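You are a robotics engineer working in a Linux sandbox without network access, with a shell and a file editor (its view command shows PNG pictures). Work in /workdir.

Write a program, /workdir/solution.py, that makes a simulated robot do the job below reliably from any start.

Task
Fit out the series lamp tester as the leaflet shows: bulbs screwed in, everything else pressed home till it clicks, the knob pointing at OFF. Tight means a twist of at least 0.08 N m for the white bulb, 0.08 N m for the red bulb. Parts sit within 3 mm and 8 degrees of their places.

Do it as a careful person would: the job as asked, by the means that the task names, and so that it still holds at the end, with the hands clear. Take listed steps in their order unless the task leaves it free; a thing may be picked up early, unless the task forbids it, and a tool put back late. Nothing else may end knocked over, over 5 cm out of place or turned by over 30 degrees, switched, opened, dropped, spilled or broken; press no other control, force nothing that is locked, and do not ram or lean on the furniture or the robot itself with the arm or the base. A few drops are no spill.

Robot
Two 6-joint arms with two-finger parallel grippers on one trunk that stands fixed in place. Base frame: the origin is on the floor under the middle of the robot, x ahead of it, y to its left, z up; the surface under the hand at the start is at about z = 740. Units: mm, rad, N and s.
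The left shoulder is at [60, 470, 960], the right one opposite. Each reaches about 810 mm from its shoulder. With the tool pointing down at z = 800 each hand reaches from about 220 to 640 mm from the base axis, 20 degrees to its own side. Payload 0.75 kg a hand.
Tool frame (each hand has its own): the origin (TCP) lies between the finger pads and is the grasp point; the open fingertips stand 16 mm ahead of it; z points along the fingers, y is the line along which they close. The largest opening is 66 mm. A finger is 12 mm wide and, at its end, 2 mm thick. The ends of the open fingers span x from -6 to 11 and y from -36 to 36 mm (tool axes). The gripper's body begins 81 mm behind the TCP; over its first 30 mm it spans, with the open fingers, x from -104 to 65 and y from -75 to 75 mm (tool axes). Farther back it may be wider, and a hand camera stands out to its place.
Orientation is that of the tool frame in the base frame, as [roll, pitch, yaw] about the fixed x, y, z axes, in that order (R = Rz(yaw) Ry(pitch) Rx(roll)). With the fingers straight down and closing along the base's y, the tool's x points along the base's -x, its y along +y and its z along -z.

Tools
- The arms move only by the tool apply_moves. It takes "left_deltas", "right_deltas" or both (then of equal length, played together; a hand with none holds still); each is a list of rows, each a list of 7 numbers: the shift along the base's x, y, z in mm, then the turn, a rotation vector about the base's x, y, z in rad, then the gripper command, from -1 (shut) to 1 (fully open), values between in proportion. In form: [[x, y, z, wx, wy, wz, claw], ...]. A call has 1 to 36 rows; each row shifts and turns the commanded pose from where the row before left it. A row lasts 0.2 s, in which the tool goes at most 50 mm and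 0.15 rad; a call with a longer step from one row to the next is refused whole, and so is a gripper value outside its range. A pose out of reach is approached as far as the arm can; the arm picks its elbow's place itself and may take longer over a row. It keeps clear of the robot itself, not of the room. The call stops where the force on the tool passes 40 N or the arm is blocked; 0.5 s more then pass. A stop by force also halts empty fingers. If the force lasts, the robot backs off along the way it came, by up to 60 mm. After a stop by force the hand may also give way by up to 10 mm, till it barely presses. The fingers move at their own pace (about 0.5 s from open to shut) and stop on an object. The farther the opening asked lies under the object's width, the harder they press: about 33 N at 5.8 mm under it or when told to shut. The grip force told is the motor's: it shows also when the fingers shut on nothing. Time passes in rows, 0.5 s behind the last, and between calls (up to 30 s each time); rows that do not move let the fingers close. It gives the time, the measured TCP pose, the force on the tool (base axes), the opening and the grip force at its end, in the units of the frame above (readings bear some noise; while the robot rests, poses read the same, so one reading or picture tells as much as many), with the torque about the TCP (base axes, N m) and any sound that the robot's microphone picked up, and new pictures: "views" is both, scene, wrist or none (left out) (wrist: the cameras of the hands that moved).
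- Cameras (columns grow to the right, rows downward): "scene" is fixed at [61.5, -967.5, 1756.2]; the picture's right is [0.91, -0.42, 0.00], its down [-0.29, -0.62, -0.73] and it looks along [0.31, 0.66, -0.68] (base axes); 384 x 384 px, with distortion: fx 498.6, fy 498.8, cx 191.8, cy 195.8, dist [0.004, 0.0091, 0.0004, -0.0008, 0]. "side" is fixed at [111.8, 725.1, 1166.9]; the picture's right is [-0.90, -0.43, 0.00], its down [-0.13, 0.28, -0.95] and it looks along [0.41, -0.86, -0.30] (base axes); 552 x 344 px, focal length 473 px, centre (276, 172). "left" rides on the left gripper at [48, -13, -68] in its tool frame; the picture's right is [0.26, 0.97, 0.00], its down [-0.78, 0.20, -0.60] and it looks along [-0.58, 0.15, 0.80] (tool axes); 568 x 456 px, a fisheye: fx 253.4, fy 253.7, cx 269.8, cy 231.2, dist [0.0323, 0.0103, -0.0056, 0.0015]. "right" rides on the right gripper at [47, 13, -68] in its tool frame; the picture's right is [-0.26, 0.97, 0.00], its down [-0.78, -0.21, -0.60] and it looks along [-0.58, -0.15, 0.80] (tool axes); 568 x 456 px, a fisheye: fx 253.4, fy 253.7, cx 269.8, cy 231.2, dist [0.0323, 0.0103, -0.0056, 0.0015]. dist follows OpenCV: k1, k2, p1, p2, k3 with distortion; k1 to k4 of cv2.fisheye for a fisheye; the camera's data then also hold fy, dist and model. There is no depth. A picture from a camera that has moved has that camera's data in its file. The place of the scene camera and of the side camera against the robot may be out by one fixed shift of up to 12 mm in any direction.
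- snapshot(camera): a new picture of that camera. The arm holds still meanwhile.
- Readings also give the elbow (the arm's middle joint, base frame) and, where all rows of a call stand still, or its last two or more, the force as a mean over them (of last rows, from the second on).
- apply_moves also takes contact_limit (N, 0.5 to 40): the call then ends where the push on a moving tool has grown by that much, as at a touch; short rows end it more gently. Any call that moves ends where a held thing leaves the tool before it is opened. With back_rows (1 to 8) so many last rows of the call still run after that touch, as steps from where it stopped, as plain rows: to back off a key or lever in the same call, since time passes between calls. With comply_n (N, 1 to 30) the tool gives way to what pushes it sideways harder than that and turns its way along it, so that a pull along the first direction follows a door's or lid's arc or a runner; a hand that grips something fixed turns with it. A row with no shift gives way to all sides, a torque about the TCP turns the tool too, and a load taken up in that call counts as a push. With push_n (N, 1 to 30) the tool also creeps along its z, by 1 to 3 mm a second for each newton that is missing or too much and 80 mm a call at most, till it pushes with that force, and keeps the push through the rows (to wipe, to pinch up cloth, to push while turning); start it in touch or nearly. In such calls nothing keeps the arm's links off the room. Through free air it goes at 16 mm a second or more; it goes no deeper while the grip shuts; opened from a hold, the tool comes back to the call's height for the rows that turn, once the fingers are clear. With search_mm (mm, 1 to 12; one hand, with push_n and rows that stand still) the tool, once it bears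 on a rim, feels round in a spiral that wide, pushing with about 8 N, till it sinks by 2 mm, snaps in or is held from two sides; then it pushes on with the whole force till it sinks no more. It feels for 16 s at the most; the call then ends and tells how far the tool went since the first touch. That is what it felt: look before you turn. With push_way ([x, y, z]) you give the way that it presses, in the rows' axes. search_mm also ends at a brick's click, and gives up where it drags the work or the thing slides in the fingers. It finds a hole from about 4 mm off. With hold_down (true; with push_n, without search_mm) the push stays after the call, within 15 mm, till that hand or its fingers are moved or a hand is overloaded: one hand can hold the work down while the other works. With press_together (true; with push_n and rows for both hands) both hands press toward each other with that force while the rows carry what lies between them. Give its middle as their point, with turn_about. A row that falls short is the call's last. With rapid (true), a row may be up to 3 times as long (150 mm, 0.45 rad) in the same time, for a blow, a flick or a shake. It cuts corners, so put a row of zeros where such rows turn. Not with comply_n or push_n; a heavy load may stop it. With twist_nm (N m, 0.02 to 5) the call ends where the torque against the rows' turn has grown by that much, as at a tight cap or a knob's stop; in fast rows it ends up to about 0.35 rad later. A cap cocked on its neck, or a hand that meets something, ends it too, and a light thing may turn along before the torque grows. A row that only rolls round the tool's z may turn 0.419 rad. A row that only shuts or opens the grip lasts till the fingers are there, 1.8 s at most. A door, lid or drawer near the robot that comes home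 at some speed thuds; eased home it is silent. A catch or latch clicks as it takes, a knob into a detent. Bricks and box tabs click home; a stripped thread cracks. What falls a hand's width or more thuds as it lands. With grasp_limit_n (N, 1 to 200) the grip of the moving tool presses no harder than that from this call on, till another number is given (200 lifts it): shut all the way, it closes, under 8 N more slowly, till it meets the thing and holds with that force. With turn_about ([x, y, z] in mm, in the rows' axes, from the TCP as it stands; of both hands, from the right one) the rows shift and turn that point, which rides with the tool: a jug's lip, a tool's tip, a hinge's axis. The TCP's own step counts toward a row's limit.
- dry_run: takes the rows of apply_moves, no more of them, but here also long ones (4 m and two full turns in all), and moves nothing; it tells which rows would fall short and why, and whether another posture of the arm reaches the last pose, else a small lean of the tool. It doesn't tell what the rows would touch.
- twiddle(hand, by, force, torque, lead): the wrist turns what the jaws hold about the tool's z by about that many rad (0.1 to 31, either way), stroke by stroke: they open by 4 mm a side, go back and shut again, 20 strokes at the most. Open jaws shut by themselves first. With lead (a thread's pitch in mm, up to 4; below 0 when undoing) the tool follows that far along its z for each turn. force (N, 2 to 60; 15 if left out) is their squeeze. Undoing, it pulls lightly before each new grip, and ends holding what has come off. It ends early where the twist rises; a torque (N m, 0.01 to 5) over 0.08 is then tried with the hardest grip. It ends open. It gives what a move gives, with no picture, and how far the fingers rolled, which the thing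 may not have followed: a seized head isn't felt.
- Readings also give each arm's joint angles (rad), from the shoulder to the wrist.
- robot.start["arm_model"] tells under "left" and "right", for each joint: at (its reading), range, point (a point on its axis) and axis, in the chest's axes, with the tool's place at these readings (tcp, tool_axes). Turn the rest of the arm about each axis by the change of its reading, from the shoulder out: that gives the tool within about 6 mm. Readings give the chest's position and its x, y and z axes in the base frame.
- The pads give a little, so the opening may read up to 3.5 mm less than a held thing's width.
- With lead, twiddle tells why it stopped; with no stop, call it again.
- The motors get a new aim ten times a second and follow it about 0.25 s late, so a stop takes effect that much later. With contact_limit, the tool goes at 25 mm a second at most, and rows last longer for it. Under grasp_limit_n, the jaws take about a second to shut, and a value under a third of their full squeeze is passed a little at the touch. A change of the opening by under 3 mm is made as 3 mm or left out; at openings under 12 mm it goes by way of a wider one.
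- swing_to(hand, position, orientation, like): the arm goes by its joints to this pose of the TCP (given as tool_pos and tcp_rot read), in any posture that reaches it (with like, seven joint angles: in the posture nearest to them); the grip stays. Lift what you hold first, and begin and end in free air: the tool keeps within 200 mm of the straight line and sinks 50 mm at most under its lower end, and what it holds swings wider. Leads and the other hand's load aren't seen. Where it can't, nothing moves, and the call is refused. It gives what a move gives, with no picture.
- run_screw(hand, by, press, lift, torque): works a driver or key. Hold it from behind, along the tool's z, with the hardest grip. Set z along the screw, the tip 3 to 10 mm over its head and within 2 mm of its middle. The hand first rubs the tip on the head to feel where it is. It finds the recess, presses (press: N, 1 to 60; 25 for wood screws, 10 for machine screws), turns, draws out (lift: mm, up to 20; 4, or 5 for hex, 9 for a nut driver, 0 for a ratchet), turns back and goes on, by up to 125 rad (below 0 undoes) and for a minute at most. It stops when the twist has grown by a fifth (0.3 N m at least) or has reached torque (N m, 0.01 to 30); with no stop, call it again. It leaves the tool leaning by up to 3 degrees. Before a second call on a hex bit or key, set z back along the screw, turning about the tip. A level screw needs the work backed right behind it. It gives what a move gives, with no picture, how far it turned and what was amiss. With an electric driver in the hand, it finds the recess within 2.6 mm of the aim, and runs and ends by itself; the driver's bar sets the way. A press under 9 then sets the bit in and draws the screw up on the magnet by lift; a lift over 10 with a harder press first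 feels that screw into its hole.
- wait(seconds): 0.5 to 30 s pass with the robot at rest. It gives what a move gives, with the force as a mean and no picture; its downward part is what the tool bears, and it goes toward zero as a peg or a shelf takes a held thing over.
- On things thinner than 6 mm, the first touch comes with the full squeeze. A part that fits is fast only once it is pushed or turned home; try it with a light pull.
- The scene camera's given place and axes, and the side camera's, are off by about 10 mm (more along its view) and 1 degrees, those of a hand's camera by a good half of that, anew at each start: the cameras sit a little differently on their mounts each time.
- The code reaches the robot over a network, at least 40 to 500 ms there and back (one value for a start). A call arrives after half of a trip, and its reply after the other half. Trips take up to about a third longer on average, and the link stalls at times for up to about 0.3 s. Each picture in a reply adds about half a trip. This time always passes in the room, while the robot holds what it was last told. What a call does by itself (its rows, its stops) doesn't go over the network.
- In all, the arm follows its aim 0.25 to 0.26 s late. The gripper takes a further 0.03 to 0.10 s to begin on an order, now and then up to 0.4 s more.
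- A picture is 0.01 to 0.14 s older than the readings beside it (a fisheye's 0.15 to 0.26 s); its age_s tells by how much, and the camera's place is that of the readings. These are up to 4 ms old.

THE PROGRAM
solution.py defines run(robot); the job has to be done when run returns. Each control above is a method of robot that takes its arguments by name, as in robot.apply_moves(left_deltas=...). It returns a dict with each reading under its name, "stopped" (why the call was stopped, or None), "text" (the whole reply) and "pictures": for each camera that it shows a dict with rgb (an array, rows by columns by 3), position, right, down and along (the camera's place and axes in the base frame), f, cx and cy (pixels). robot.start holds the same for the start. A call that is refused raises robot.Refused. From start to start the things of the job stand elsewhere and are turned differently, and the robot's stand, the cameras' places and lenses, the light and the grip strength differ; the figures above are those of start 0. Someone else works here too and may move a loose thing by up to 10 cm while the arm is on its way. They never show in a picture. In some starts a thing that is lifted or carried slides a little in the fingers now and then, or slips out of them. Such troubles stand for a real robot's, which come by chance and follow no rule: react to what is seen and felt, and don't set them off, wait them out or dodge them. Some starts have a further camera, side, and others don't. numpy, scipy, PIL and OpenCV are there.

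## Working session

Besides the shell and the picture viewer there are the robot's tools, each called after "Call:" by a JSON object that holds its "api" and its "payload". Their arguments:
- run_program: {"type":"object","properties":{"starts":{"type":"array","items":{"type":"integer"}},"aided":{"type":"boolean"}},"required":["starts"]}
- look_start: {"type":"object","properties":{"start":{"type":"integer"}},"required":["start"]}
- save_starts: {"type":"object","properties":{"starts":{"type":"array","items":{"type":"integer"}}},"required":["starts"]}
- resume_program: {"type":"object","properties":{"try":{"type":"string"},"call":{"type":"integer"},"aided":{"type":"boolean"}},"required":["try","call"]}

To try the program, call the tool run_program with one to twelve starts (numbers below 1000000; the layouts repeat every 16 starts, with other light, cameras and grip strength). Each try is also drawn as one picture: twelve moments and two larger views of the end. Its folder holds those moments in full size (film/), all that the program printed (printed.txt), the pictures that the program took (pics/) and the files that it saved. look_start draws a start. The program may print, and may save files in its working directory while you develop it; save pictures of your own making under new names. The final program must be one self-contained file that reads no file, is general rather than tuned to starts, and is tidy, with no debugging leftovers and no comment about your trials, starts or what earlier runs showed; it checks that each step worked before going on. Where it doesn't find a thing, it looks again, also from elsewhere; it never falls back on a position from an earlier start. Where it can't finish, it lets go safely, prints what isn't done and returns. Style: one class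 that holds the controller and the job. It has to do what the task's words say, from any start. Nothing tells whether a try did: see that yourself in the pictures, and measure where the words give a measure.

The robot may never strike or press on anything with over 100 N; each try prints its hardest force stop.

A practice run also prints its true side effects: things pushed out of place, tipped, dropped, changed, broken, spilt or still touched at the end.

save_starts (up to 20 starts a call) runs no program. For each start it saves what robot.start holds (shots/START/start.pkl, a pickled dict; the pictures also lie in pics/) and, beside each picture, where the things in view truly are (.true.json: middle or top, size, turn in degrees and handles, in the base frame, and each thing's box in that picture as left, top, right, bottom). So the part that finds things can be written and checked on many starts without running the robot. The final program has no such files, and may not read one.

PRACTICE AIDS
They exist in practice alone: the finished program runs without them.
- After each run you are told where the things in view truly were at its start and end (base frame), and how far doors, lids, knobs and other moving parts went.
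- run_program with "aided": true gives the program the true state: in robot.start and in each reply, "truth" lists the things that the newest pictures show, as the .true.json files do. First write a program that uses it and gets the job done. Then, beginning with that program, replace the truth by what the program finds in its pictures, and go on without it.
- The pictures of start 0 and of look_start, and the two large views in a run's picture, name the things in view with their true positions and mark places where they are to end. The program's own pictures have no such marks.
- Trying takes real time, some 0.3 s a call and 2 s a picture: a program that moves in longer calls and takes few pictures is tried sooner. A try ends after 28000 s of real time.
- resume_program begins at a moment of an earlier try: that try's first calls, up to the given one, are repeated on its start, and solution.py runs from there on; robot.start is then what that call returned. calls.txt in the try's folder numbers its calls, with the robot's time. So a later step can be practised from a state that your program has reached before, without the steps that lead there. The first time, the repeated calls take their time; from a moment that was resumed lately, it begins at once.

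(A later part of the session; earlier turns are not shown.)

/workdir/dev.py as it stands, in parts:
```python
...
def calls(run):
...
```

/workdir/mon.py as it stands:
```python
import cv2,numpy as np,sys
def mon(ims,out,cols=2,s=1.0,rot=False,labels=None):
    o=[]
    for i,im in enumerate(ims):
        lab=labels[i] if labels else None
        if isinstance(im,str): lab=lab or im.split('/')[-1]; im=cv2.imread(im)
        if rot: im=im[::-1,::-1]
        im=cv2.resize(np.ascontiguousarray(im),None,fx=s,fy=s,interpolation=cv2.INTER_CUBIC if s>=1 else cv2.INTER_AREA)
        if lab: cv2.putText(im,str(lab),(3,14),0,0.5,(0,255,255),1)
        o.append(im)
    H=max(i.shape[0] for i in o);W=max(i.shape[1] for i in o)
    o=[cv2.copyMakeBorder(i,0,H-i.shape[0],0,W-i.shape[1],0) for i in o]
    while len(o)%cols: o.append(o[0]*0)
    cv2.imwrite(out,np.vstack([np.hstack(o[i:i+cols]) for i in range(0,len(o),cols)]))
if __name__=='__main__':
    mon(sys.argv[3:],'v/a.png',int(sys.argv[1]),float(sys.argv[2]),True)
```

```bash
cd /workdir; cat src/a_kin.py src/d_world.py src/i_arm.py
```

```text
import time

import cv2
import numpy as np
from scipy import ndimage
from scipy.spatial.transform import Rotation

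# ---------------------------------------------------------------- geometry

EX, EY, EZ = np.eye(3)


def unit(v):
    v = np.asarray(v, float)
    return v / np.maximum(np.linalg.norm(v, axis=-1, keepdims=True), 1e-12)


def turn(w):
    """Rotation matrix of a rotation vector."""
    return cv2.Rodrigues(np.asarray(w, float))[0]


def rotvec(R):
    return Rotation.from_matrix(R[:3, :3]).as_rotvec()


def pose(R=np.eye(3), p=np.zeros(3)):
    T = np.zeros(np.broadcast_shapes(np.shape(R)[:-2], np.shape(p)[:-1]) + (4, 4))
    T[..., :3, :3], T[..., :3, 3], T[..., 3, 3] = R, p, 1
    return T


def at(*p):
    return pose(p=np.array(p, float))


def inv(T):
    R = np.swapaxes(T[..., :3, :3], -1, -2)
    return pose(R, -(R @ T[..., :3, 3:])[..., 0])


def apply(T, pts):
    """The points under a pose, or under each of a stack of poses."""
    origin = T[..., :3, 3]
    return pts @ np.swapaxes(T[..., :3, :3], -1, -2) + (origin[..., None, :] if np.ndim(pts) > 1 else origin)


def shifted(T, d):
    return pose(T[..., :3, :3], T[..., :3, 3] + d)


def nudged(T, x):
    """T shifted by x[:3] and turned about its origin by x[3:], in its parent's axes."""
    return pose(turn(x[3:]) @ T[:3, :3], T[:3, 3] + x[:3])


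def difference(A, B):
    """The nudge that takes B to A."""
    return np.r_[A[:3, 3] - B[:3, 3], rotvec(A[:3, :3] @ B[:3, :3].T)]


def turned_about(T, point, w):
    R = turn(w)
    return pose(R @ T[:3, :3], point + R @ (T[:3, 3] - point))


def frame(z, x_hint):
    """Axes with the given z, and x as near to the hint as possible."""
    z = unit(z)
    x = np.asarray(x_hint, float) - z * np.dot(x_hint, z)
    if np.linalg.norm(x) < 1e-6:
        x = np.cross(z, EY if abs(z[1]) < 0.9 else EX)
    x = unit(x)
    return np.c_[x, np.cross(z, x), z]


def angle_between(a, b):
    return float(np.arccos(np.clip(np.dot(unit(a), unit(b)), -1, 1)))


def rot(axis, a):
    """The rotation about a coordinate axis (0, 1 or 2), for an angle or an array of angles."""
    R = np.zeros(np.shape(a) + (3, 3))
    i, j = (axis + 1) % 3, (axis + 2) % 3
    R[..., axis, axis], R[..., i, i], R[..., j, j], R[..., j, i], R[..., i, j] = 1, np.cos(a), np.cos(a), np.sin(a), -np.sin(a)
    return R


def rot_x(a):
    return rot(0, a)


def rot_y(a):
    return rot(1, a)


def rot_z(a):
    return rot(2, a)


def combinations(*values):
    return [g.ravel() for g in np.meshgrid(*values, indexing="ij")]


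def around(n):
    return np.arange(n) * 2 * np.pi / n


def wrap(a):
    return (a + np.pi) % (2 * np.pi) - np.pi


class Chain:
    """Kinematics of one arm: waist, shoulder, elbow and a three-axis wrist. Takes stacks of postures and poses."""

    JOINTS = [0, 1, 3, 4, 5, 6]
    UPPER, BEND, FORE, HAND = np.hypot(300.0, 60.0), np.arctan2(60.0, 300.0), 300.0, 199.75

    def __init__(self, model, chest):
        self.shoulder = np.array(model["point"][1]) + chest
        self.sign = np.sign(model["axis"][0][2])
        self.low, self.high = np.array(model["range"])[self.JOINTS].T

    def forward(self, q):
        q, s = np.moveaxis(q, -1, 0), self.sign
        waist = rot_z(s * q[0])
        upper, fore = waist @ rot_y(q[1] + self.BEND), waist @ rot_y(q[1] + q[2])
        R = fore @ rot_z(s * q[3]) @ rot_y(q[4]) @ rot_z(s * q[5])
        return pose(R, self.shoulder + self.UPPER * upper[..., 2] + self.FORE * fore[..., 2] + self.HAND * R[..., 2])

    def inverse(self, T):
        """The posture with the elbow up and the wrist bent down; out of reach, the arm is straight."""
        s = self.sign
        w = T[..., :3, 3] - self.HAND * T[..., :3, 2] - self.shoulder
        c = np.clip(((w * w).sum(-1) - self.UPPER ** 2 - self.FORE ** 2) / (2 * self.UPPER * self.FORE), -1, 1)
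        bend, waist = np.arccos(c), np.arctan2(w[..., 1], w[..., 0])
        upper = np.arctan2(np.hypot(w[..., 0], w[..., 1]), w[..., 2]) - np.arctan2(self.FORE * np.sin(bend), self.UPPER + self.FORE * c)
        M = rot_y(-upper - bend) @ rot_z(-waist) @ T[..., :3, :3]
        return np.stack([s * waist, upper - self.BEND, bend + self.BEND, s * np.arctan2(M[..., 1, 2], M[..., 0, 2]),
                         np.arccos(np.clip(M[..., 2, 2], -1, 1)), s * np.arctan2(M[..., 2, 1], -M[..., 2, 0])], -1)

    def margin(self, q):
        """How far, in rad, a posture is from the joints' ends, from a straight elbow and from a straight wrist."""
        limits = np.minimum(q - self.low, self.high - q).min(-1) - 0.03
        return np.minimum(limits, np.minimum(q[..., 2] - self.BEND - 0.3, q[..., 4] - 0.2))


# ---------------------------------------------------------------- the things of the job

(CREAM, CHINA, STEEL, GREY, BLACK, BAKELITE, SLOT, WOOD, BOARD, TABLE, MAT, RED, ORANGE, SHELL, BRASS, YELLOW,
 GREEN, BLUE) = range(18)
# Per paint: hue (two log ratios), the way in which it varies most, its spread along and across that, its log brightness.
PAINTS = np.array([
    [0.05, -0.18, -0.82, 0.025, 0.018, 4.97, 5.50], [0.03, -0.11, -0.92, 0.039, 0.018, 4.92, 5.56],
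    [0.03, -0.09, -0.92, 0.050, 0.019, 4.44, 5.44], [0.08, -0.18, -1.35, 0.038, 0.021, 4.41, 5.02],
    [0.05, -0.14, -1.18, 0.189, 0.067, 3.26, 4.49], [0.045, -0.075, -0.9, 0.040, 0.022, 3.25, 4.9],
    [0.37, -0.36, -1.17, 0.164, 0.087, 2.63, 3.79], [0.32, -0.36, -1.06, 0.072, 0.025, 3.35, 4.67],
    [0.18, -0.35, -1.10, 0.036, 0.022, 4.19, 5.04], [0.18, -0.23, -1.00, 0.040, 0.019, 3.75, 4.97],
    [-0.17, -0.20, -0.16, 0.022, 0.021, 4.20, 4.80], [1.05, -0.22, -0.11, 0.298, 0.065, 3.91, 4.94],
    [0.55, -1.26, -1.48, 0.319, 0.065, 3.81, 4.92], [0.45, -1.00, -1.44, 0.456, 0.075, 3.47, 4.48],
    [0.30, -0.86, -1.37, 0.112, 0.028, 3.86, 4.84], [0.21, -1.09, -1.53, 0.269, 0.030, 3.76, 5.18],
    [-0.46, -0.50, 0.71, 0.086, 0.032, 3.94, 5.08], [-0.37, 0.29, -0.43, 0.085, 0.024, 3.96, 5.17]], np.float32)
WARMER_IN_SHADE = np.float32(np.isin(np.arange(len(PAINTS)), (BAKELITE, WOOD)) * 0.12)
BOARD_TOP, PLATE = 9.0, 48.8
LAMPS = {"red bulb": (52.0, 40.0), "white bulb": (52.0, 115.0)}
CUPS = {"green capacitor": (-45.0, 20.0, 17.5, GREEN), "blue capacitor": (-45.0, 75.0, 15.0, BLUE),
        "yellow capacitor": (-45.0, 125.0, 12.5, YELLOW)}
JACKS = [(-12.0, -45.0), (-47.0, -45.0), (-82.0, -45.0)]
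FUSE_BASES = [(50.0, -45.0), (50.0, -115.0)]
NEON, SHAFT = (4.0, -3.0), (-55.0, -118.0)
BULB_RINGS = [(75.0, 225.0), (75.0, 305.0)]
LINK_HOLDERS = [(-10.0, -225.0), (-55.0, -225.0), (-100.0, -225.0)]
FUSE_HOLDERS = [(70.0, -225.0), (70.0, -300.0)]


def bench():
    """The tester on its job board: origin on the table under its middle, x away from its front."""
    z = PLATE
    pieces = [Box(0, 0, 0, BOARD_TOP, 250, 720, BOARD), Box(0, 0, BOARD_TOP, z - 0.4, 210, 330, WOOD),
              Box(0, 0, z - 0.4, z, 200, 320, CREAM)]
    for (x, y), ring in zip(LAMPS.values(), (RED, GREY)):
        pieces += [Round(x, y, z, z + 0.1, 33.5, ring), Round(x, y, z, z + 2.5, 28.7, CHINA),
                   Round(x, y, z + 2.5, z + 25, 20.8, CHINA, bore=(12.9, 20, SHELL, SHELL))]
    for x, y, r, paint in CUPS.values():
        pieces += [Round(x, y, z, z + 0.1, r + 7.5, paint),
                   Round(x, y, z, z + 13, r + 2.9, BLACK, bore=(r + 0.6, 12.8, BLACK, paint))]
    for x, y in JACKS:
        for side in (-9.5, 9.5):
            pieces += [Round(x, y + side, z, z + 15, 6.2, RED), Box(x, y + side, z + 15, z + 15.05, 4.3, 4.3, SLOT)]
    for x, y in FUSE_BASES:
        pieces += [Box(x, y, z, z + 15.6, 66, 32, CHINA)]
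        pieces += [Box(x + side, y, z + 15.6, z + 15.65, 11, 3.1, SLOT) for side in (-18, 18)]
    pieces += [Round(*NEON, z, z + 2.4, 10.4, GREY), Round(*NEON, z + 2.4, z + 9.5, 4.3, STEEL),
               Round(*SHAFT, z, z + 2.1, 8, BRASS), Round(*SHAFT, z + 2.1, z + 14.4, 2.9, STEEL)]
    z = BOARD_TOP
    pieces += [Round(x, y, z, z + 17, 21.2, WOOD, bore=(15.2, 16.9, WOOD, WOOD)) for x, y in BULB_RINGS]
    pieces += [Round(x, y, z, z + 3.5, r + 5.5, WOOD, bore=(r + 0.5, 3.4, WOOD, BOARD))
               for x, y, r in ((-75, 215, 12.5), (-20, 265, 15), (-75, 315, 17.5))]
    for x, y in LINK_HOLDERS:
        pieces += [Box(x, y, z, z + 15, 18, 38, WOOD)] + [Box(x, y + side, z + 15, z + 15.05, 5.8, 5.8, SLOT) for side in (-9.5, 9.5)]
    for x, y in FUSE_HOLDERS:
        pieces += [Box(x, y, z, z + 13, 60, 26, WOOD)] + [Box(x + side, y, z + 13, z + 13.05, 12.8, 5.8, SLOT) for side in (-18, 18)]
    pieces += [Round(x, -305, z, z + 8, 2.0, STEEL) for x in (-25, -90)]
    return Solid(pieces)


class Kind:
    """A sort of part. Its own frame has z up as it is fitted, and the origin in the middle of its main piece.

    spins: in how many turns about z it looks the same.  sockets: its fitted poses.  sink: how far it goes into them.
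    pinches: (the axis that the jaws close along, the points that they may hold).  stands: what may be up when it is set down.
    twins: turns that lay the main piece on itself but give the part another look.  mark: tells twins apart by brightness,
    as points on an end face that are lighter, points that are darker, and by how much at least.  holders: its places on the board."""

    def __init__(self, name, pieces, spins, sockets, sink, pinches, stands, twins, mark=None, holders=()):
        self.name, self.solid, self.paint, self.sink, self.mark = name, Solid(pieces), pieces[0].paint, sink, mark
        self.spins, self.twins, self.pinches = pose(rot_z(around(spins))), pose(np.array(twins)), pinches
        self.sockets, self.holders = ([at(*place) for place in places] for places in (sockets, holders))
        self.round = not isinstance(pieces[0], Box)
        self.rests = np.array([frame(up, EX).T for up in ([EX, EZ, -EZ] if self.round else [EX, EY, EZ, -EZ])])
        self.skin = self.solid.skin(4.0)
        self.skin = self.skin[self.solid.distance(self.skin) > -0.5]
        self.foot, self.top, self.size = self.skin[:, 2].min(), self.skin[:, 2].max(), np.linalg.norm(self.skin, axis=1).max()
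        self.stands = [pose(frame(up, EY).T, -(self.skin @ unit(up)).min() * EZ) for up in stands]
        bulk = [piece for piece in pieces if piece.distance(piece.centre) < -0.7]
        points = [piece.skin(1.5) for piece in bulk]
        paints, points = np.repeat([piece.paint for piece in bulk], list(map(len, points))), np.concatenate(points)
        chosen = np.random.default_rng(0).permutation(np.flatnonzero(self.solid.distance(points) > -0.3))[:160]
        points, self.dot_paints = points[chosen], paints[chosen]
        self.normals = np.float32(unit(np.stack([self.solid.distance(points + e) - self.solid.distance(points - e) for e in np.eye(3)], 1)))
        self.dots = np.float32(np.c_[points - 0.3 * self.normals, np.ones(len(points))])


def kinds():
    """The parts, in the leaflet's order."""
    def grid(x=(0,), y=(0,), z=(0,)):
        return np.stack(combinations(x, y, z), 1)

    ends = [np.eye(3), rot_x(np.pi)]
    pointer = np.linspace([4, 0, 9.1], [13, 0, 9.1], 8)
    beside = np.concatenate([pointer @ rot_z(a) for a in (-0.9, -0.6, 0.6, 0.9)])
    made = [
        Kind("lens", [Round(0, 0, -6.7, 6.7, 9, ORANGE), Round(0, 0, 6.7, 9.9, 9, ORANGE, 5.5)],
             spins=24, sockets=[(*NEON, PLATE + 9.1)], sink=7.1, pinches=[(EY, grid(z=(0, 3)))], stands=[EZ, EX], twins=ends,
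             mark=(circle(7, -6.7, 2), circle(2.5, -6.7, 1), 0.07)),
        Kind("knob", [Round(0, 0, -8.9, 8.9, 16, BAKELITE, 15.4), Box(8.2, 0, 8.9, 9.3, 12.5, 2.8, STEEL)],
             spins=1, sockets=[(*SHAFT, PLATE + 11.2)], sink=12.1, pinches=[(R @ EY, grid(z=(1,))) for R in rot_z(around(24)[:12])],
             stands=[EZ, EX], twins=[end @ spin for end in ends for spin in rot_z(around(72))], mark=(pointer, beside, 0.15)),
        Kind("link", [Box(0, 0, -11.85, 11.85, 12.7, 32.7, BAKELITE, 2.4)] + [Round(0, y, -25.5, -11.85, 1.4, STEEL) for y in (-9.5, 9.5)],
             spins=2, sockets=[(x, y, PLATE + 27) for x, y in JACKS], sink=14.0,
             pinches=[(EY, grid(x=(-2, 2), z=(-2, 4))), (EX, grid(y=(-7, 0, 7), z=(0, 4)))], stands=[EX, EY, -EZ], twins=ends,
             holders=[(x, y, BOARD_TOP + 27) for x, y in LINK_HOLDERS]),
        Kind("fuse", [Box(0, 0, -11, 11, 55.9, 21.8, CHINA, 2.6)] + [Box(x, 0, -22.8, -11, 9.9, 1.6, BRASS) for x in (-18, 18)],
             spins=2, sockets=[(x, y, PLATE + 26.6) for x, y in FUSE_BASES], sink=12.0,
             pinches=[(EY, grid(x=(-22, -11, 0, 11, 22), z=(0, 5))), (EX, grid(z=(0, 3))), (EZ, grid(y=(-3, 0, 3)))],
             stands=[EX, EY, -EZ], twins=rot_x(around(4)), holders=[(x, y, BOARD_TOP + 24) for x, y in FUSE_HOLDERS])]
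    for name, (x, y, r, paint) in CUPS.items():
        made.append(Kind(name, [Round(0, 0, -25.3, 25.3, r, paint), Round(0, 0, 25.3, 25.35, r - 2.8, BAKELITE)],
                         spins=24, sockets=[(x, y, PLATE + 25.5)], sink=12.8, pinches=[(EY, grid(z=(-10, 0, 8, 16)))],
                         stands=[EZ, EX], twins=ends))
    for (name, place), paint in zip(LAMPS.items(), (RED, CHINA)):
        made.append(Kind(name, [Ball(0, 22.5, paint), Round(0, 0, -26.9, -11.3, 12.8, paint, 18), Round(0, 0, -46.2, -26.9, 12.8, STEEL),
                                Round(0, 0, -51.5, -46.2, 5.7, STEEL, 12.8)],
                         spins=24, sockets=[(*place, PLATE + 66)], sink=10.0, pinches=[(EY, grid())], stands=[(0.978, 0, 0.208)],
                         twins=ends[:1], holders=[(x, y, BOARD_TOP + 51.5) for x, y in BULB_RINGS]))
    return {kind.name: kind for kind in made}


class Arm:
    """What is known of one arm: where its tool truly is, in the bench's frame, for given readings.

    The state is filtered from sightings of the bench: the base's pose, the joints' zeros, the tool's seat, the joints' scales."""

    SPREAD = np.r_[15, 15, 10, 0.01, 0.01, 0.03, [0.03] * 6, 0.7, 0.7, 1.0, [0.005] * 3, [0.003] * 6]
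    REST = np.array([0, 0.4, 1.2, 0, 1.0, 0])

    def __init__(self, name, start):
        self.name, self.side = name, 1 if name == "left" else -1
        self.chain = Chain(start["arm_model"][name], np.array(start["chest position"]))
        picture = start["pictures"][name]
        self.lens, self.gain, self.casts = Lens(picture), np.ones(3), []
        self.mount = self.given_mount = inv(read_pose(start, name)) @ camera_pose(picture)
        self.aim, self.way, self.opening = read_pose(start, name), np.zeros(6), 66.0
        self.body, self.masks, self.load, self.hold = body_points(self.side), {}, None, None
        self.anchor(at(-500, 0, -TABLE_HEIGHT))

    def anchor(self, base):
        """Begin afresh from a rough pose of the robot's base in the bench's frame."""
        self.rough, self.state, self.doubt, self.last = base, np.zeros(24), np.diag(self.SPREAD ** 2), self.REST

    def frames(self, state):
        return moved(self.rough, np.zeros(3), state[:6]), nudged(np.eye(4), state[12:18])

    def true_posture(self, reading, state=None):
        state = self.state if state is None else state
        return reading + state[6:12] + state[18:] * (reading - self.REST)

    def read_posture(self, q):
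        return self.REST + (q - self.REST - self.state[6:12]) / (1 + self.state[18:])

    def tool(self, q, state=None):
        base, seat = self.frames(self.state if state is None else state)
        return base @ self.chain.forward(q) @ seat

    def posture(self, T):
        base, seat = self.frames(self.state)
        return self.chain.inverse(inv(base) @ T @ inv(seat))

    def margin(self, q):
        return self.chain.margin(self.read_posture(q))

    def camera(self, reading, state):
        """The camera's pose at these joint readings, and its slopes by the state."""
        poses = [self.tool(self.true_posture(reading, s), s) @ self.mount for s in state + np.r_[np.zeros((1, 24)), 1e-5 * np.eye(24)]]
        return poses[0], np.stack([difference(T, poses[0]) for T in poses[1:]], 1) * 1e5

    def expect(self, reading):
        """Where the camera should be, and the covariance of that."""
        travel = np.abs(reading - self.last).sum()
        self.doubt = self.doubt + np.diag(np.r_[[0.002] * 2, np.zeros(4), [2e-7 * travel] * 6, np.zeros(12)])
        self.last = reading
        T, J = self.camera(reading, self.state)
        return T, J @ self.doubt @ J.T

    def learn(self, reading, camera, information):
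        noise = 4 * np.linalg.inv(information + weights(50, 0.3)) + np.linalg.inv(weights(0.2, 0.001))
        state = self.state
        for _ in range(3):
            T, J = self.camera(reading, state)
            K = self.doubt @ J.T @ np.linalg.inv(J @ self.doubt @ J.T + noise)
            state = self.state + K @ (difference(camera, T) + J @ (state - self.state))
        self.state, self.doubt = state, self.doubt - K @ J @ self.doubt
        self.doubt = (self.doubt + self.doubt.T) / 2

    def fingers(self, gap):
        if round(gap) not in self.masks:
            self.masks[round(gap)] = finger_mask(self.lens, self.mount, round(gap))
        return self.masks[round(gap)]


def read_pose(reply, name):
    return pose(Rotation.from_euler("xyz", reply[name + "_tcp_rot"]).as_matrix(), reply[name + "_tool_pos"])


def camera_pose(picture):
    R = np.c_[picture["right"], picture["down"], picture["along"]]
    return pose(Rotation.from_matrix(R).as_matrix(), picture["position"])
```

```bash
cd /workdir; cat src/e_hand.py src/h_space.py src/j_plan.py; cat tap.py dev.py build.sh
```

```text
# ---------------------------------------------------------------- the hand

# Cross-sections of a finger in tool axes: z, least x, greatest x, thickness.
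FINGER = np.array([[15.8, -2.3, 7.3, 1.6], [6.8, -5.8, 10.2, 2.4], [-3.2, -9.1, 11.0, 8.4], [-15.2, -13.4, 13.6, 12.1],
                   [-27.2, -17.7, 16.2, 16.0], [-36.2, -20.8, 17.1, 20.4], [-41.2, -22.7, 21.8, 20.2],
                   [-46.2, -24.4, 26.4, 19.1], [-51.2, -26.3, 26.7, 19.7], [-56.2, -26.7, 24.5, 19.6],
                   [-71.2, -23.6, 20.1, 19.3], [-82.0, -23.6, 20.1, 19.3]])
TIP = np.array([2.5, 0.0, 15.8])
FINGER_LEAN = 0.099


def finger_corners(gap, side):
    z, x0, x1, thick = FINGER.T
    inner = gap / 2 + 0.14 + FINGER_LEAN * (TIP[2] - z)
    return np.stack([np.c_[x, side * y, z] for x, y in ((x0, inner), (x1, inner), (x1, inner + thick), (x0, inner + thick))], 1)


def finger_mask(lens, mount, gap):
    """The pixels that the fingers cover."""
    mask = np.zeros((lens.height, lens.width), np.uint8)
    for side in (-1, 1):
        C = finger_corners(gap, side)
        C = np.concatenate([np.linspace(a, b, 3, endpoint=False) for a, b in zip(C, C[1:])] + [C[-1:]])
        rings = np.concatenate([np.linspace(C[:, k], C[:, (k + 1) % 4], 4, endpoint=False, axis=1) for k in range(4)], 1)
        U = np.round(lens.project(apply(inv(mount), rings)) * 16).astype(np.int32)
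        V = np.roll(U, 1, 1)
        for quad in np.stack([U[:-1], V[:-1], V[1:], U[1:]], 2).reshape(-1, 4, 2):
            cv2.fillConvexPoly(mask, quad, 1, 8, 4)
    return mask


def finger_edges(gap):
    """Points along the edges of the fingers' front parts, with their tangents."""
    points, ways = [], []
    t = spaced(6, 1)[:, None, None]
    for side in (-1, 1):
        C = finger_corners(gap, side)
        runs = [(C[:9, 0], C[1:10, 0]), (C[:7, 1], C[1:8, 1]), (C[:7, 2], C[1:8, 2]), (C[0], np.roll(C[0], 1, 0))]
        for a, b in runs:
            points.append((a + (b - a) * t).reshape(-1, 3))
            ways.append((b - a + 0 * t).reshape(-1, 3))
    return np.concatenate(points), unit(np.concatenate(ways))


def finger_points(gap):
    points = []
    for side in (-1, 1):
        C = finger_corners(gap, side).reshape(len(FINGER), -1)
        for z in np.r_[TIP[2]:-10:-3.2, -13:-82:-7.5]:
            ring = np.array([np.interp(-z, -FINGER[:, 0], c) for c in C.T]).reshape(4, 3)
            for a, b in zip(ring, np.roll(ring, 1, 0)):
                points.append(np.linspace(a, b, int(np.linalg.norm(b - a) / (4.5 if z > -10 else 9)) + 1, endpoint=False))
    return np.concatenate(points)


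def body_points(side):
    """Points on the gripper's rail, its two cameras and the wrist."""
    body = Solid([Box(-7.5, 0, -100, -70, 65, 150, BLACK), Box(52, -14 * side, -92, -64, 28, 28, BLACK),
                  Box(-82, 0, -132, -92, 44, 46, BLACK), Box(-10, 0, -210, -100, 80, 70, BLACK)])
    points = np.concatenate([piece.skin(step) for piece, step in zip(body.pieces, (15, 14, 16, 28))])
    return points[body.distance(points) > -1]


class Space:
    """The distance to the nearest thing, up to FAR, on a grid over the table."""

    CELL, FAR, CORNER, SHAPE = 2.0, 24.0, np.array([-340.0, -560.0, 0.0]), np.array([320, 560, 82])

    def __init__(self, grid=None):
        heights = np.minimum(np.arange(self.SHAPE[2]) * self.CELL, self.FAR)
        self.grid = np.broadcast_to((4 * heights).astype(np.int8), self.SHAPE).copy() if grid is None else grid.copy()

    @classmethod
    def patches(cls, solid, T):
        """The distances round each piece of a thing, with their places in the grid."""
        patches = []
        for piece in solid.pieces:
            skin = apply(T, piece.skin(max(piece.reach / 3, 2.0)))
            low, high = (np.clip((corner - cls.CORNER) / cls.CELL, 0, cls.SHAPE).astype(int)
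                         for corner in (skin.min(0) - cls.FAR, skin.max(0) + cls.FAR + 2 * cls.CELL))
            values = np.zeros(high - low, np.int8)
            cells = (np.indices((1, *values.shape[1:])).reshape(3, -1).T + low) * cls.CELL + cls.CORNER
            for i, layer in enumerate(values):
                distance = piece.distance(apply(inv(T), cells + i * cls.CELL * EX))
                layer.flat = np.round(4 * distance.clip(-cls.FAR, cls.FAR))
            patches.append((tuple(map(slice, low, high)), values))
        return patches

    def add(self, patches):
        for place, values in patches:
            np.minimum(self.grid[place], values, out=self.grid[place])
        return self

    def distance(self, P):
        cells = (P - self.CORNER.astype(P.dtype)) / P.dtype.type(self.CELL)
        x, y = (np.clip(cells[..., k] + 0.5, 0, self.SHAPE[k] - 1).astype(np.int32) for k in (0, 1))
        z = np.clip(cells[..., 2], 0, self.SHAPE[2] - 1.001)
        index, share = (x * self.SHAPE[1] + y) * self.SHAPE[2] + z.astype(np.int32), z % 1
        return np.minimum((self.grid.take(index) * (1 - share) + self.grid.take(index + 1) * share) / 4, P[..., 2])

    def clearance(self, poses, points, needs=0.0):
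        """For each pose: by how much the points clear everything, beyond what each needs."""
        chunks = np.array_split(poses.astype(np.float32), len(poses) * len(points) // 100000 + 1)
        return np.concatenate([(self.distance(apply(T, points.astype(np.float32))) - needs).min(1) for T in chunks])


class Heaps:
    """Whatever else stands or lies on the table. Views from above leave its height open, so there are two coarse
    grids of distances: to all that it may fill, and to a mound on its footprint."""

    CELL, CORNER, SHAPE = 7.0, np.array([-280.0, -644.0, 3.5]), np.array([100, 185, 44])
    X, Y = np.indices(SHAPE[:2]) * CELL + CORNER[:2, None, None]
    LEVELS = CORNER[2] + np.arange(SHAPE[2]) * CELL

    def __init__(self, heights, slopes=(3.5, 1.3)):
        inward = self.CELL * ndimage.distance_transform_edt(heights > 0)
        self.most, self.least = (self.field(self.LEVELS < np.minimum(heights, 5 + slope * inward)[..., None]) for slope in slopes)

    @classmethod
    def unseen(cls):
        """A cautious guess, for the time before the table has been looked over."""
        return cls(np.maximum(np.clip(1.5 * (cls.X - 110), 0, 280), np.clip(2 * (np.abs(cls.Y) - 340), 0, 150)) + 50 * (cls.X > -270), (9, 9))

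    @classmethod
    def carved(cls, clues):
        """All that no view shows the bare table or the bench behind."""
        standing, heights = floor_height(cls.X, cls.Y) < PLATE, np.zeros_like(cls.X)
        for z in cls.LEVELS[cls.LEVELS > BOARD_TOP]:
            P = np.c_[cls.X[standing], cls.Y[standing], np.full(standing.sum(), z)]
            plain, other = np.zeros((2, len(P)))
            for clue in clues if len(P) else []:
                uv = clue.view.project(P) / 2
                shown = sample(clue.plain, uv) * (clue.shows(P, 12) & (sample(np.uint8(clue.blind), uv) == 0))
                plain, other = plain + (shown > 0.5), other + (shown < -0.5)
            standing[standing] = (other > 2.5 * plain) | (plain == 0) & (heights[standing] > 0)
            heights[standing] = z + 1
        return cls(ndimage.grey_closing(ndimage.grey_opening(heights, 3), 7))

    def field(self, filled):
        filled[-1, -1, 0] = True
        outside, inside = (np.float32(ndimage.distance_transform_edt(cells)) for cells in (~filled, filled))
        return self.CELL * np.where(filled, 0.5 - inside, outside - 0.5)

    def clearance(self, poses, points):
        """For each pose: the points' least distances from the heaps at their largest and at their smallest."""
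        found = []
        for T in np.array_split(np.float32(poses), len(poses) * len(points) // 100000 + 1):
            cells = ((apply(T, np.float32(points)) - self.CORNER) / self.CELL + 0.5).astype(int)
            cells = np.ravel_multi_index(np.moveaxis(cells, -1, 0), self.SHAPE, mode="clip")
            found.append([grid.ravel()[cells].min(1) for grid in (self.most, self.least)])
        return np.concatenate(found, 1)


# ---------------------------------------------------------------- planning grips

ROOM_TO_TAKE, ROOM_TO_LEAVE = 13.0, 8.0


class Grips:
    """The ways to hold a kind of part: the tool's poses in the part's frame, the widths held and the drawbacks."""

    def __init__(self, kind):
        self.groups, poses, widths, drawbacks = {}, [], [], []
        for axis, points in kind.pinches:
            line = np.arange(0, 40, 0.1)
            width = round(2 * line[(kind.solid.distance(points[0] + line[:, None] * axis) > 0).argmax()])
            pitch, flip, depth, k = combinations(around(48 if len(points) > 8 else 24), (-1, 1), (12, 7), np.arange(len(points)))
            across = frame(axis, EZ)
            R = across @ rot_z(pitch) @ rot_x(flip * np.pi / 2)
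            T = pose(R, points[k] - TIP[0] * R[..., 0] - depth[:, None] * R[..., 2])
            hand = np.r_[finger_points(min(width + ROOM_TO_TAKE, 66))[::2], finger_points(width + 2)[::2]]
            free = kind.solid.distance(apply(T, hand)).min(1) > 0.5
            poses.append(T[free])
            widths.append(np.full(free.sum(), width))
            drawbacks.append((0.015 * depth + 0.012 * np.hypot(*points[k, :2].T) + 0.002 * np.abs(points[k, 2]) + 0.3 * (width > 50))[free])
        self.poses, self.widths, self.drawbacks = map(np.concatenate, (poses, widths, drawbacks))


def hand_points(arm, width, room, thin=1):
    """Points on a hand that closes on, or opens from, this width, and the clearance that each of them needs."""
    points = np.r_[finger_points(min(width + room, 66)), finger_points(width)[:160:2], arm.body][::thin]
    return points, np.interp(-points[:, 2], [-12, 10, 80], [0.3, 1.5, 6.0])


def hardship(arm, tools, width, room, space, heaps, thin=1):
    """For each pose of the tool: how awkward it is to bring the hand there from above; infinite where it can't be."""
    cost = np.full(len(tools), np.inf)
    points, needs = hand_points(arm, width, room, thin)
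    few = points[(points @ np.random.default_rng(0).normal(size=(3, 60))).argmax(0)]
    ok = np.flatnonzero((np.float32(tools[:, 2]) @ np.float32(np.c_[few, np.ones(len(few))].T)).min(1) > 0)
    margin = arm.margin(arm.posture(tools[ok]))
    ok, margin = ok[margin > 0], margin[margin > 0]
    margin = np.minimum(margin, arm.margin(arm.posture(shifted(tools[ok], 45 * EZ))) + 0.08)
    clear = space.clearance(tools[ok], points, needs)
    most, least = heaps.clearance(tools[ok], points[::2])
    cost[ok] = (2.0 * np.maximum(0.2 - margin, 0) + 0.12 * np.maximum(3 - clear, 0) + 0.012 * np.clip(10 - most, 0, 40)
                + 0.06 * np.maximum(4 - least, 0) + 0.15 * (1 + tools[ok, 2, 2]) + 0.8 * np.abs(tools[ok, 2, 1]))
    cost[ok[(clear < 0) | (margin < 0) | (least < -25)]] = np.inf
    return cost


def site_costs(arms, kind, grips, sites, room, space, heaps, thin=1):
    """By site, arm and grip: the least hardship over the part's like turns, and the turn that gives it."""
    costs = np.full((len(sites), len(arms), len(grips.poses), len(kind.spins)), np.inf, np.float32)
    for width in np.unique(grips.widths):
        chosen = grips.widths == width
        held = kind.spins @ grips.poses[chosen, None]
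        for k in range(0, len(sites), 12):
            tools = sites[k:k + 12, None, None] @ held
            level = np.abs(tools[..., 2, 1]) < (0.75 if thin == 1 else 0.1)
            for a, arm in enumerate(arms):
                cost = np.full(level.shape, np.inf)
                cost[level] = hardship(arm, tools[level], width, room, space, heaps, thin)
                costs[k:k + 12, a, chosen] = cost
    return costs.min(-1), costs.argmin(-1)


def first_move(start, spare, goal, drawbacks):
    """The cheapest way from the start to the goal over spare sites, given costs by (site,) arm and grip.

    Gives its cost and its first move: the arm, the grip and the spare site, or None for the goal."""
    ends, values = np.r_[spare, goal[None]], np.r_[np.full(len(spare), np.inf), 0]
    for _ in range(3):
        onward = (ends + values[:, None, None]).min(0) + drawbacks + 1.0
        values[:-1] = (spare + onward).min((1, 2))
    totals = ends + values[:, None, None] + start + drawbacks + 1.0
    site, arm, grip = np.unravel_index(totals.argmin(), totals.shape)
    return totals.min(), arm, grip, site if site < len(spare) else None


import pickle, traceback, zlib
class Tap:
    """dev only: records every call"""
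    def __init__(s,robot):
        s.r=robot; s.start=robot.start; s.Refused=robot.Refused; s.f=open('calls.pkl','wb'); s.n=0; s.all=[]; s.truth=robot.start.get('truth'); s.put('start',{},robot.start)
    def put(s,name,kw,out):
        out=dict(out)
        for t in out.get('truth') or []:
            if 'centre' in t and not any(u['name']==t['name'] and np.linalg.norm(np.subtract(u['centre'],t['centre']))<5 for u in s.all): s.all.append(t)
        if out.get('truth'): s.truth=out['truth']
        if out.get('pictures'): out['pictures']={c:{**p,'rgb':cv2.imencode('.png',p['rgb'])[1].tobytes()} for c,p in out['pictures'].items()}
        pickle.dump((name,kw,out),s.f); s.f.flush()
    def note(s,*a): pickle.dump(('note',a,None),s.f)
    def __getattr__(s,name):
        def call(**kw):
            out=getattr(s.r,name)(**kw); s.n+=1; s.put(name,kw,out); return out
        return call
np.set_printoptions(suppress=True,linewidth=200,precision=2)
import glob,pickle,json,sys,os
for f in sorted(glob.glob('/workdir/src/[a-z]_*.py')): exec(compile(open(f).read(),f,'exec'))
from mon import mon
np.set_printoptions(suppress=True,linewidth=200,precision=2)
def campose(p):
    R=np.c_[p['right'],p['down'],p['along']]; U,_,V=np.linalg.svd(R); return pose(U@V,p['position'])
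def toolpose(r,h): return pose(Rotation.from_euler('xyz',r[h+'_tcp_rot']).as_matrix(),r[h+'_tool_pos'])
def snaps(run): return [e for e in pickle.load(open(f'/workdir/runs/{run}/log.pkl','rb')) if e[0]=='snap']
def ortho(pic,T,z,x0,x1,y0,y1,s):
    L=Lens(pic); X,Y=np.meshgrid(np.arange(x1,x0,-1/s),np.arange(y1,y0,-1/s),indexing='ij')
    uv=L.project(apply(inv(T),np.stack([X,Y,X*0+z],-1))).astype(np.float32)
    return cv2.remap(pic['rgb'][...,::-1].copy(),uv[...,0],uv[...,1],cv2.INTER_CUBIC)
def calls(run):
    out=[]
    with open(f'/workdir/runs/{run}/calls.pkl','rb') as f:
        while True:
            try: e=pickle.load(f)
            except (EOFError,pickle.UnpicklingError): return out
            if e[2] and e[2].get('pictures'):
                for p in e[2]['pictures'].values(): p['rgb']=cv2.imdecode(np.frombuffer(p['rgb'],np.uint8),1)
            out.append(e)
class Done(BaseException): pass
class Replay:
    class Refused(Exception): pass
    def __init__(s,run,stop=10**9):
        s.c=[e for e in calls(run) if e[0]!='note']; s.start=s.c[0][2]; s.n=0; s.stop=stop
    def note(s,*a): pass
    def __getattr__(s,name):
        def call(**kw):
            s.n+=1
            if s.n>=min(len(s.c),s.stop): raise Done()
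            assert s.c[s.n][0]==name,(s.n,name,s.c[s.n][0]); return s.c[s.n][2]
        return call
def loadviews(run):
    lens={h:Lens(p) for h,p in calls1(run)['pictures'].items() if h in('left','right')}; V=[]
    for h,png,cam,f,gain,found in pickle.load(open(f'/workdir/runs/{run}/views.pkl','rb')):
        v=View(cv2.imdecode(np.frombuffer(png,np.uint8),1),lens[h],cam,np.unpackbits(f).reshape(456,568),gain); v.hand=h; v.found=found; V.append(v)
    return V
def calls1(run):
    e=pickle.load(open(f'/workdir/runs/{run}/calls.pkl','rb'))[2]
    for p in e['pictures'].values(): p['rgb']=cv2.imdecode(np.frombuffer(p['rgb'],np.uint8),1)
    return e
def draw(v,things,s=1,box=None,only=None):
    im=cv2.resize(np.clip(v.image/64,0,255).astype(np.uint8)[...,::-1],None,fx=s,fy=s,interpolation=cv2.INTER_CUBIC)
    for k in (range(len(things)) if only is None else only):
        e=v.edges([things[k]]+things[:k]+things[k+1:],2,3.0 if s<3 else 2.0)
        for u in e.uv: cv2.circle(im,tuple(int(round((c+.5)*s-.5)) for c in u),0 if s<3 else 1,(255,0,255),-1)
    if box is not None:
        c,r=box; u,w=v.project(np.array(c,float)); im=cv2.getRectSubPix(im,(2*r*s,2*r*s),((u+.5)*s,(w+.5)*s))
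    return im
#!/bin/bash
# build.sh [tail]: src + (tap + dev tail)
cd /workdir; if [ -n "$1" ]; then cat src/[a-y]_*.py tap.py $1 > solution.py; else cat src/[a-z]_*.py > solution.py; fi; python3 -m py_compile solution.py && wc -l solution.py
```

View /workdir/runs/011_start0/film.png

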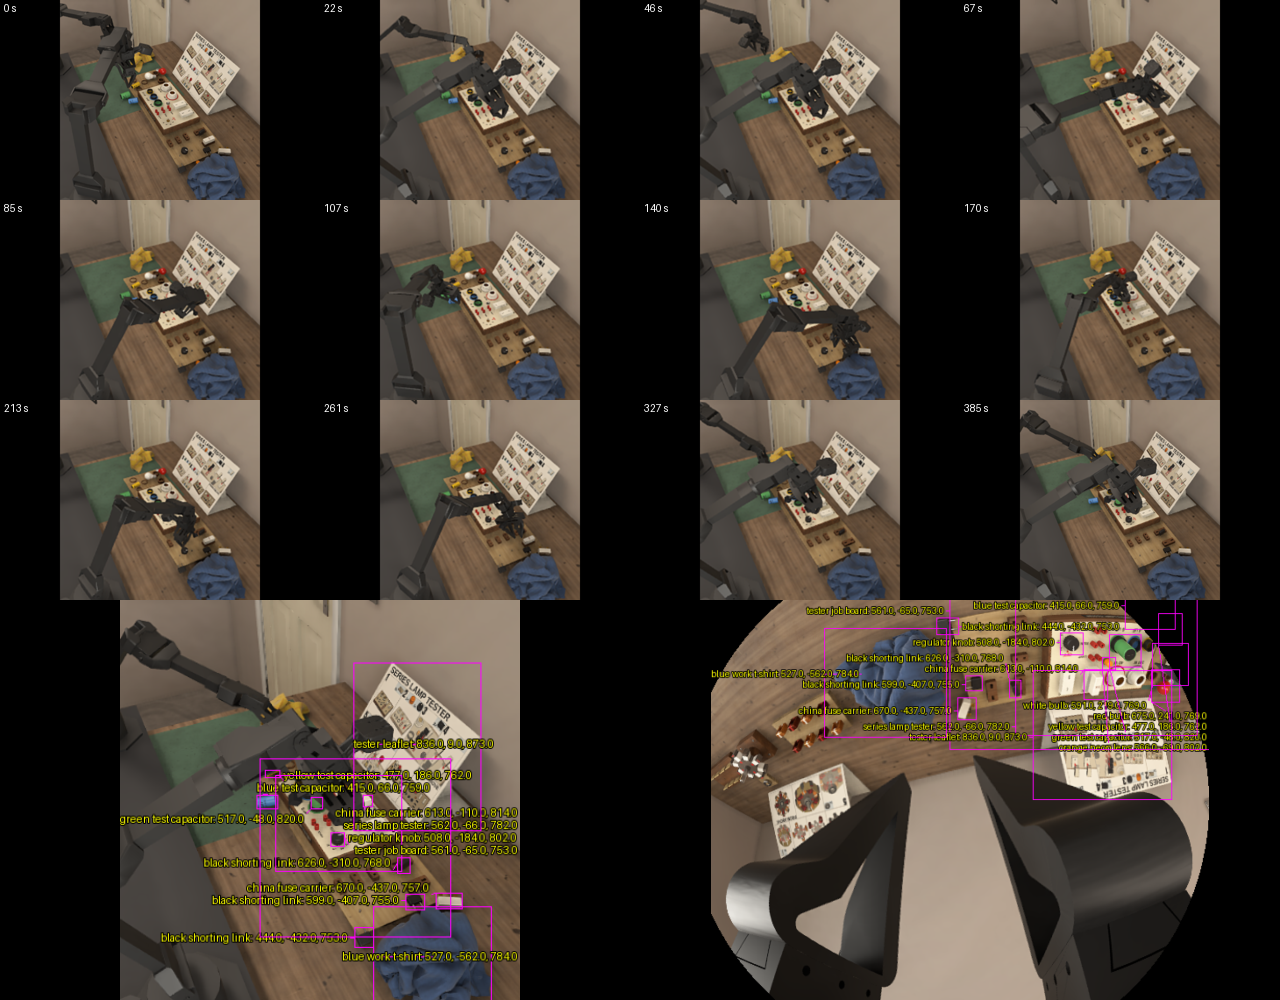

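```bash
cd /workdir; cat > t31.py <<'E'
from dev import *
C=calls('011_start0')
for t in C[0][2]['truth']: print(t['name'],t.get('centre'),t.get('size'),{k:v for k,v in t.items() if k not in('name','centre','size','box')})
for i in (124,125,128):
    n,kw,o=C[i]; print('----',i,n,{k:(v if 'deltas' not in k else len(v)) for k,v in kw.items()}); print(o['text'][:1500]); print([k for k in o])
E
python3 t31.py; ls runs/011_start0 runs/011_start0/film; cat shots/0/pics/*scene.true.json | head -c 1500
```

```text
white bulb [590.0, 219.0, 769.0] [45.0, 45.0, 74.0] {'yaw': 25.0, 'tilt': 78, 'foot_top_z': [735.0, 802.0]}
red bulb [674.0, 241.0, 768.0] [45.0, 45.0, 74.0] {'yaw': 176.0, 'tilt': 78, 'foot_top_z': [733.0, 802.0]}
china fuse carrier [670.0, -437.0, 757.0] [22.0, 56.0, 34.0] {'yaw': -90.0, 'tilt': 103, 'foot_top_z': [740.0, 775.0]}
china fuse carrier [630.0, -365.0, 768.0] [22.0, 56.0, 34.0] {'yaw': -90.0, 'tilt': 0, 'foot_top_z': [751.0, 785.0]}
yellow test capacitor [476.0, 186.0, 762.0] [25.0, 25.0, 52.0] {'yaw': -76.0, 'tilt': 90, 'foot_top_z': [748.0, 775.0]}
blue test capacitor [415.0, 66.0, 760.0] [30.0, 30.0, 52.0] {'yaw': 128.0, 'tilt': 101, 'foot_top_z': [738.0, 781.0]}
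green test capacitor [389.0, 131.0, 757.0] [35.0, 35.0, 52.0] {'yaw': 4.0, 'tilt': 90, 'foot_top_z': [740.0, 775.0]}
black shorting link [625.0, -310.0, 768.0] [33.0, 13.0, 38.0] {'yaw': 12.0, 'tilt': 0, 'foot_top_z': [749.0, 787.0]}
black shorting link [444.0, -431.0, 753.0] [33.0, 13.0, 38.0] {'yaw': -1.0, 'tilt': 113, 'foot_top_z': [740.0, 767.0]}
black shorting link [598.0, -407.0, 755.0] [33.0, 13.0, 38.0] {'yaw': 175.0, 'tilt': 90, 'foot_top_z': [749.0, 762.0]}
regulator knob [501.0, -359.0, 758.0] [32.0, 31.0, 19.0] {'yaw': -144.0, 'tilt': 0, 'foot_top_z': [749.0, 768.0]}
orange neon lens [526.0, -438.0, 748.0] [18.0, 18.0, 17.0] {'yaw': 96.0, 'tilt': 0, 'foot_top_z': [740.0, 757.0]}
series lamp tester [560.0, -65.0, 782.0] [332.0, 212.0, 67.0] {'yaw': -90.0, 'tilt': 0, 'foot_top_z': [749.0, 816.0]}
tester job board [560.0, -65.0, 753.0] [720.0, 250.0, 27.0] {'yaw': -90.0, 'tilt': 0, 'foot_top_z': [740.0, 767.0]}
---- 124 apply_moves {'right_deltas': 3, 'push_n': 12, 'push_way': [0, 0, -1], 'search_mm': 4}
time_s: 244.1
left_tool_pos: [375.9, 480.0, 1189.8]
left_tcp_rot: [3.122, 0.447, -3.128]
left_contact_force: [-0.4, 0.1, 0.6]
left_mean force: [-0.05, -0.03, -0.06]
left_ft_torque: [0.0, 0.02, 0.0]
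left_finger_gap: 65.6
left_gripper_force: 0.0
left_joint angles: [-0.021, -0.36, 0.0, 1.562, -0.016, 1.494, -0.007]
left_elbow: [10.1, 469.0, 1261.9]
right_tool_pos: [503.3, -181.5, 815.5]
right_tcp_rot: [-3.075, 0.017, 0.021]
right_contact_force: [-0.1, -0.4, 5.0]
right_mean force: [-2.23, -0.95, 8.5]
right_ft_torque: [-0.08, -0.02, 0.0]
right_finger_gap: 30.9
right_gripper_force: 33.4
right_joint angles: [0.552, 0.763, 0.0, 1.223, 0.073, 1.136, -2.641]
right_elbow: [273.1, -339.0, 1136.1]
right joints allow a turn about the tool's z of: [5.585, -0.349]
the right tool went since the first touch: [-0.9, 0.5, -10.3]
chest position: [-0.1, 0.1, 960.2]
chest axes: [[1.0, 0.0, 0.0002], [0.0, 1.0, 0.0], [-0.0002, 0.0, 1.0]]
stopped in row 3 (right hand): it sank and bears again, or is held from two sides; the commanded pose is now the measured one
['stopped', 'text', 'time_s', 'left_tool_pos', 'left_tcp_rot', 'left_contact_force', 'left_mean force', 'left_ft_torque', 'left_finger_gap', 'left_gripper_force', 'left_joint angles', 'left_elbow', 'right_tool_pos', 'right_tcp_rot', 'right_contact_force', 'right_mean force', 'right_ft_torque', 'right_finger_gap', 'right_gripper_force', 'right_joint angles', 'right_elbow', "right joints allow a turn about the tool's z of", 'the right tool went since the first touch', 'chest position', 'chest axes', 'stopped in row 3 (right hand)', 'truth', 'pictures']
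---- 125 apply_moves {'right_deltas': 10, 'push_n': 25, 'push_way': [0, 0, -1]}
time_s: 246.7
left_tool_pos: [375.9, 480.0, 1189.8]
left_tcp_rot: [3.122, 0.447, -3.128]
left_contact_force: [0.6, -0.1, -0.8]
left_mean force: [-0.04, -0.05, 0.03]
left_ft_torque: [0.0, 0.02, 0.01]
left_finger_gap: 65.6
left_gripper_force: 0.1
left_joint angles: [-0.021, -0.36, 0.0, 1.562, -0.016, 1.494, -0.007]
left_elbow: [10.1, 469.0, 1261.9]
right_tool_pos: [505.2, -181.8, 811.3]
right_tcp_rot: [-3.068, 0.004, 0.017]
right_contact_force: [-11.3, -7.7, 22.7]
right_mean force: [-9.27, -6.34, 19.43]
right_ft_torque: [-0.36, 0.32, -0.05]
right_finger_gap: 30.9
right_gripper_force: 33.3
right_joint angles: [0.55, 0.764, 0.0, 1.234, 0.072, 1.108, -2.641]
right_elbow: [273.9, -339.1, 1135.1]
right joints allow a turn about the tool's z of: [5.585, -0.349]
chest position: [-0.5, -0.0, 960.0]
chest axes: [[1.0, 0.0, 0.0007], [0.0, 1.0, 0.0001], [-0.0007, -0.0001, 1.0]]
heard: snap
['stopped', 'text', 'time_s', 'left_tool_pos', 'left_tcp_rot', 'left_contact_force', 'left_mean force', 'left_ft_torque', 'left_finger_gap', 'left_gripper_force', 'left_joint angles', 'left_elbow', 'right_tool_pos', 'right_tcp_rot', 'right_contact_force', 'right_mean force', 'right_ft_torque', 'right_finger_gap', 'right_gripper_force', 'right_joint angles', 'right_elbow', "right joints allow a turn about the tool's z of", 'chest position', 'chest axes', 'heard', 'truth', 'pictures']
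---- 128 apply_moves {'right_deltas': 2}
time_s: 249.0
left_tool_pos: [375.9, 480.0, 1189.8]
left_tcp_rot: [3.122, 0.447, -3.128]
left_contact_force: [0.3, 0.0, 0.6]
left_mean force: [-0.05, -0.06, 0.19]
left_ft_torque: [0.01, 0.01, 0.0]
left_finger_gap: 65.6
left_gripper_force: 0.1
left_joint angles: [-0.021, -0.36, 0.0, 1.562, -0.016, 1.494, -0.007]
left_elbow: [10.1, 469.0, 1261.9]
right_tool_pos: [506.3, -181.7, 807.0]
right_tcp_rot: [-3.072, 0.002, 0.014]
right_contact_force: [-2.1, -1.0, 5.2]
right_mean force: [-10.94, -6.82, 23.82]
right_ft_torque: [-0.19, -0.07, -0.05]
right_finger_gap: 39.1
right_gripper_force: 1.2
right_joint angles: [0.552, 0.775, 0.0, 1.234, 0.068, 1.1, -2.635]
right_elbow: [274.9, -338.1, 1133.0]
right joints allow a turn about the tool's z of: [5.585, -0.349]
chest position: [-0.0, 0.1, 960.0]
chest axes: [[1.0, 0.0, 0.0001], [0.0, 1.0, 0.0], [-0.0001, 0.0, 1.0]]
stops so far: 1, the hardest at 40 N
stopped in row 1 (right hand): the force on the tool passed its limit at 40 N (the readings are from after the stop); the commanded pose is now the measured one
['stopped', 'text', 'time_s', 'left_tool_pos', 'left_tcp_rot', 'left_contact_force', 'left_mean force', 'left_ft_torque', 'left_finger_gap', 'left_gripper_force', 'left_joint angles', 'left_elbow', 'right_tool_pos', 'right_tcp_rot', 'right_contact_force', 'right_mean force', 'right_ft_torque', 'right_finger_gap', 'right_gripper_force', 'right_joint angles', 'right_elbow', "right joints allow a turn about the tool's z of", 'chest position', 'chest axes', 'stops so far', 'stopped in row 1 (right hand)', 'truth', 'pictures']
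runs/011_start0:
calls.pkl
calls.txt
film
film.png
pics
printed.txt
solution.py

runs/011_start0/film:
00_0s.png
01_22s.png
02_46s.png
03_67s.png
04_85s.png
05_107s.png
06_140s.png
07_170s.png
08_213s.png
09_261s.png
10_327s.png
11_385s.png
{"time_s": 0.0, "things": [{"name": "white bulb", "centre": [590.0, 219.0, 769.0], "size": [45.0, 45.0, 74.0], "yaw": 25.0, "tilt": 78, "foot_top_z": [735.0, 802.0], "box": [162, 139, 185, 153]}, {"name": "red bulb", "centre": [674.0, 241.0, 768.0], "size": [45.0, 45.0, 74.0], "yaw": 176.0, "tilt": 78, "foot_top_z": [733.0, 802.0], "box": [184, 130, 205, 143]}, {"name": "china fuse carrier", "centre": [670.0, -437.0, 757.0], "size": [22.0, 56.0, 34.0], "yaw": -90.0, "tilt": 103, "foot_top_z": [740.0, 775.0], "box": [303, 281, 328, 296]}, {"name": "china fuse carrier", "centre": [630.0, -365.0, 768.0], "size": [22.0, 56.0, 34.0], "yaw": -90.0, "tilt": 0, "foot_top_z": [751.0, 785.0], "box": [274, 260, 297, 278]}, {"name": "yellow test capacitor", "centre": [476.0, 186.0, 762.0], "size": [25.0, 25.0, 52.0], "yaw": -76.0, "tilt": 90, "foot_top_z": [748.0, 775.0], "box": [136, 157, 154, 170]}, {"name": "blue test capacitor", "centre": [415.0, 66.0, 760.0], "size": [30.0, 30.0, 52.0], "yaw": 128.0, "tilt": 101, "foot_top_z": [738.0, 781.0], "box": [131, 187, 151, 200]}, {"name": "green test capacitor", "centre": [389.0, 131.0, 757.0], "size": [35.0, 35.0, 52.0], "yaw": 4.0, "tilt": 90, "foot_top_z": [740.0, 775.0], "box": [115, 175, 135, 191]}, {"name": "black shorting link", "centre": [625.0, -310.0, 768.0], "size": [33.0, 13.0, 38.0], "yaw": 12.0, "tilt": 0, "foot_top_z": [749.0, 787.0], "box": [265, 247, 278, 262]}, {"name": "black shorting link", "centre": [444.0, -431.0, 753.
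```

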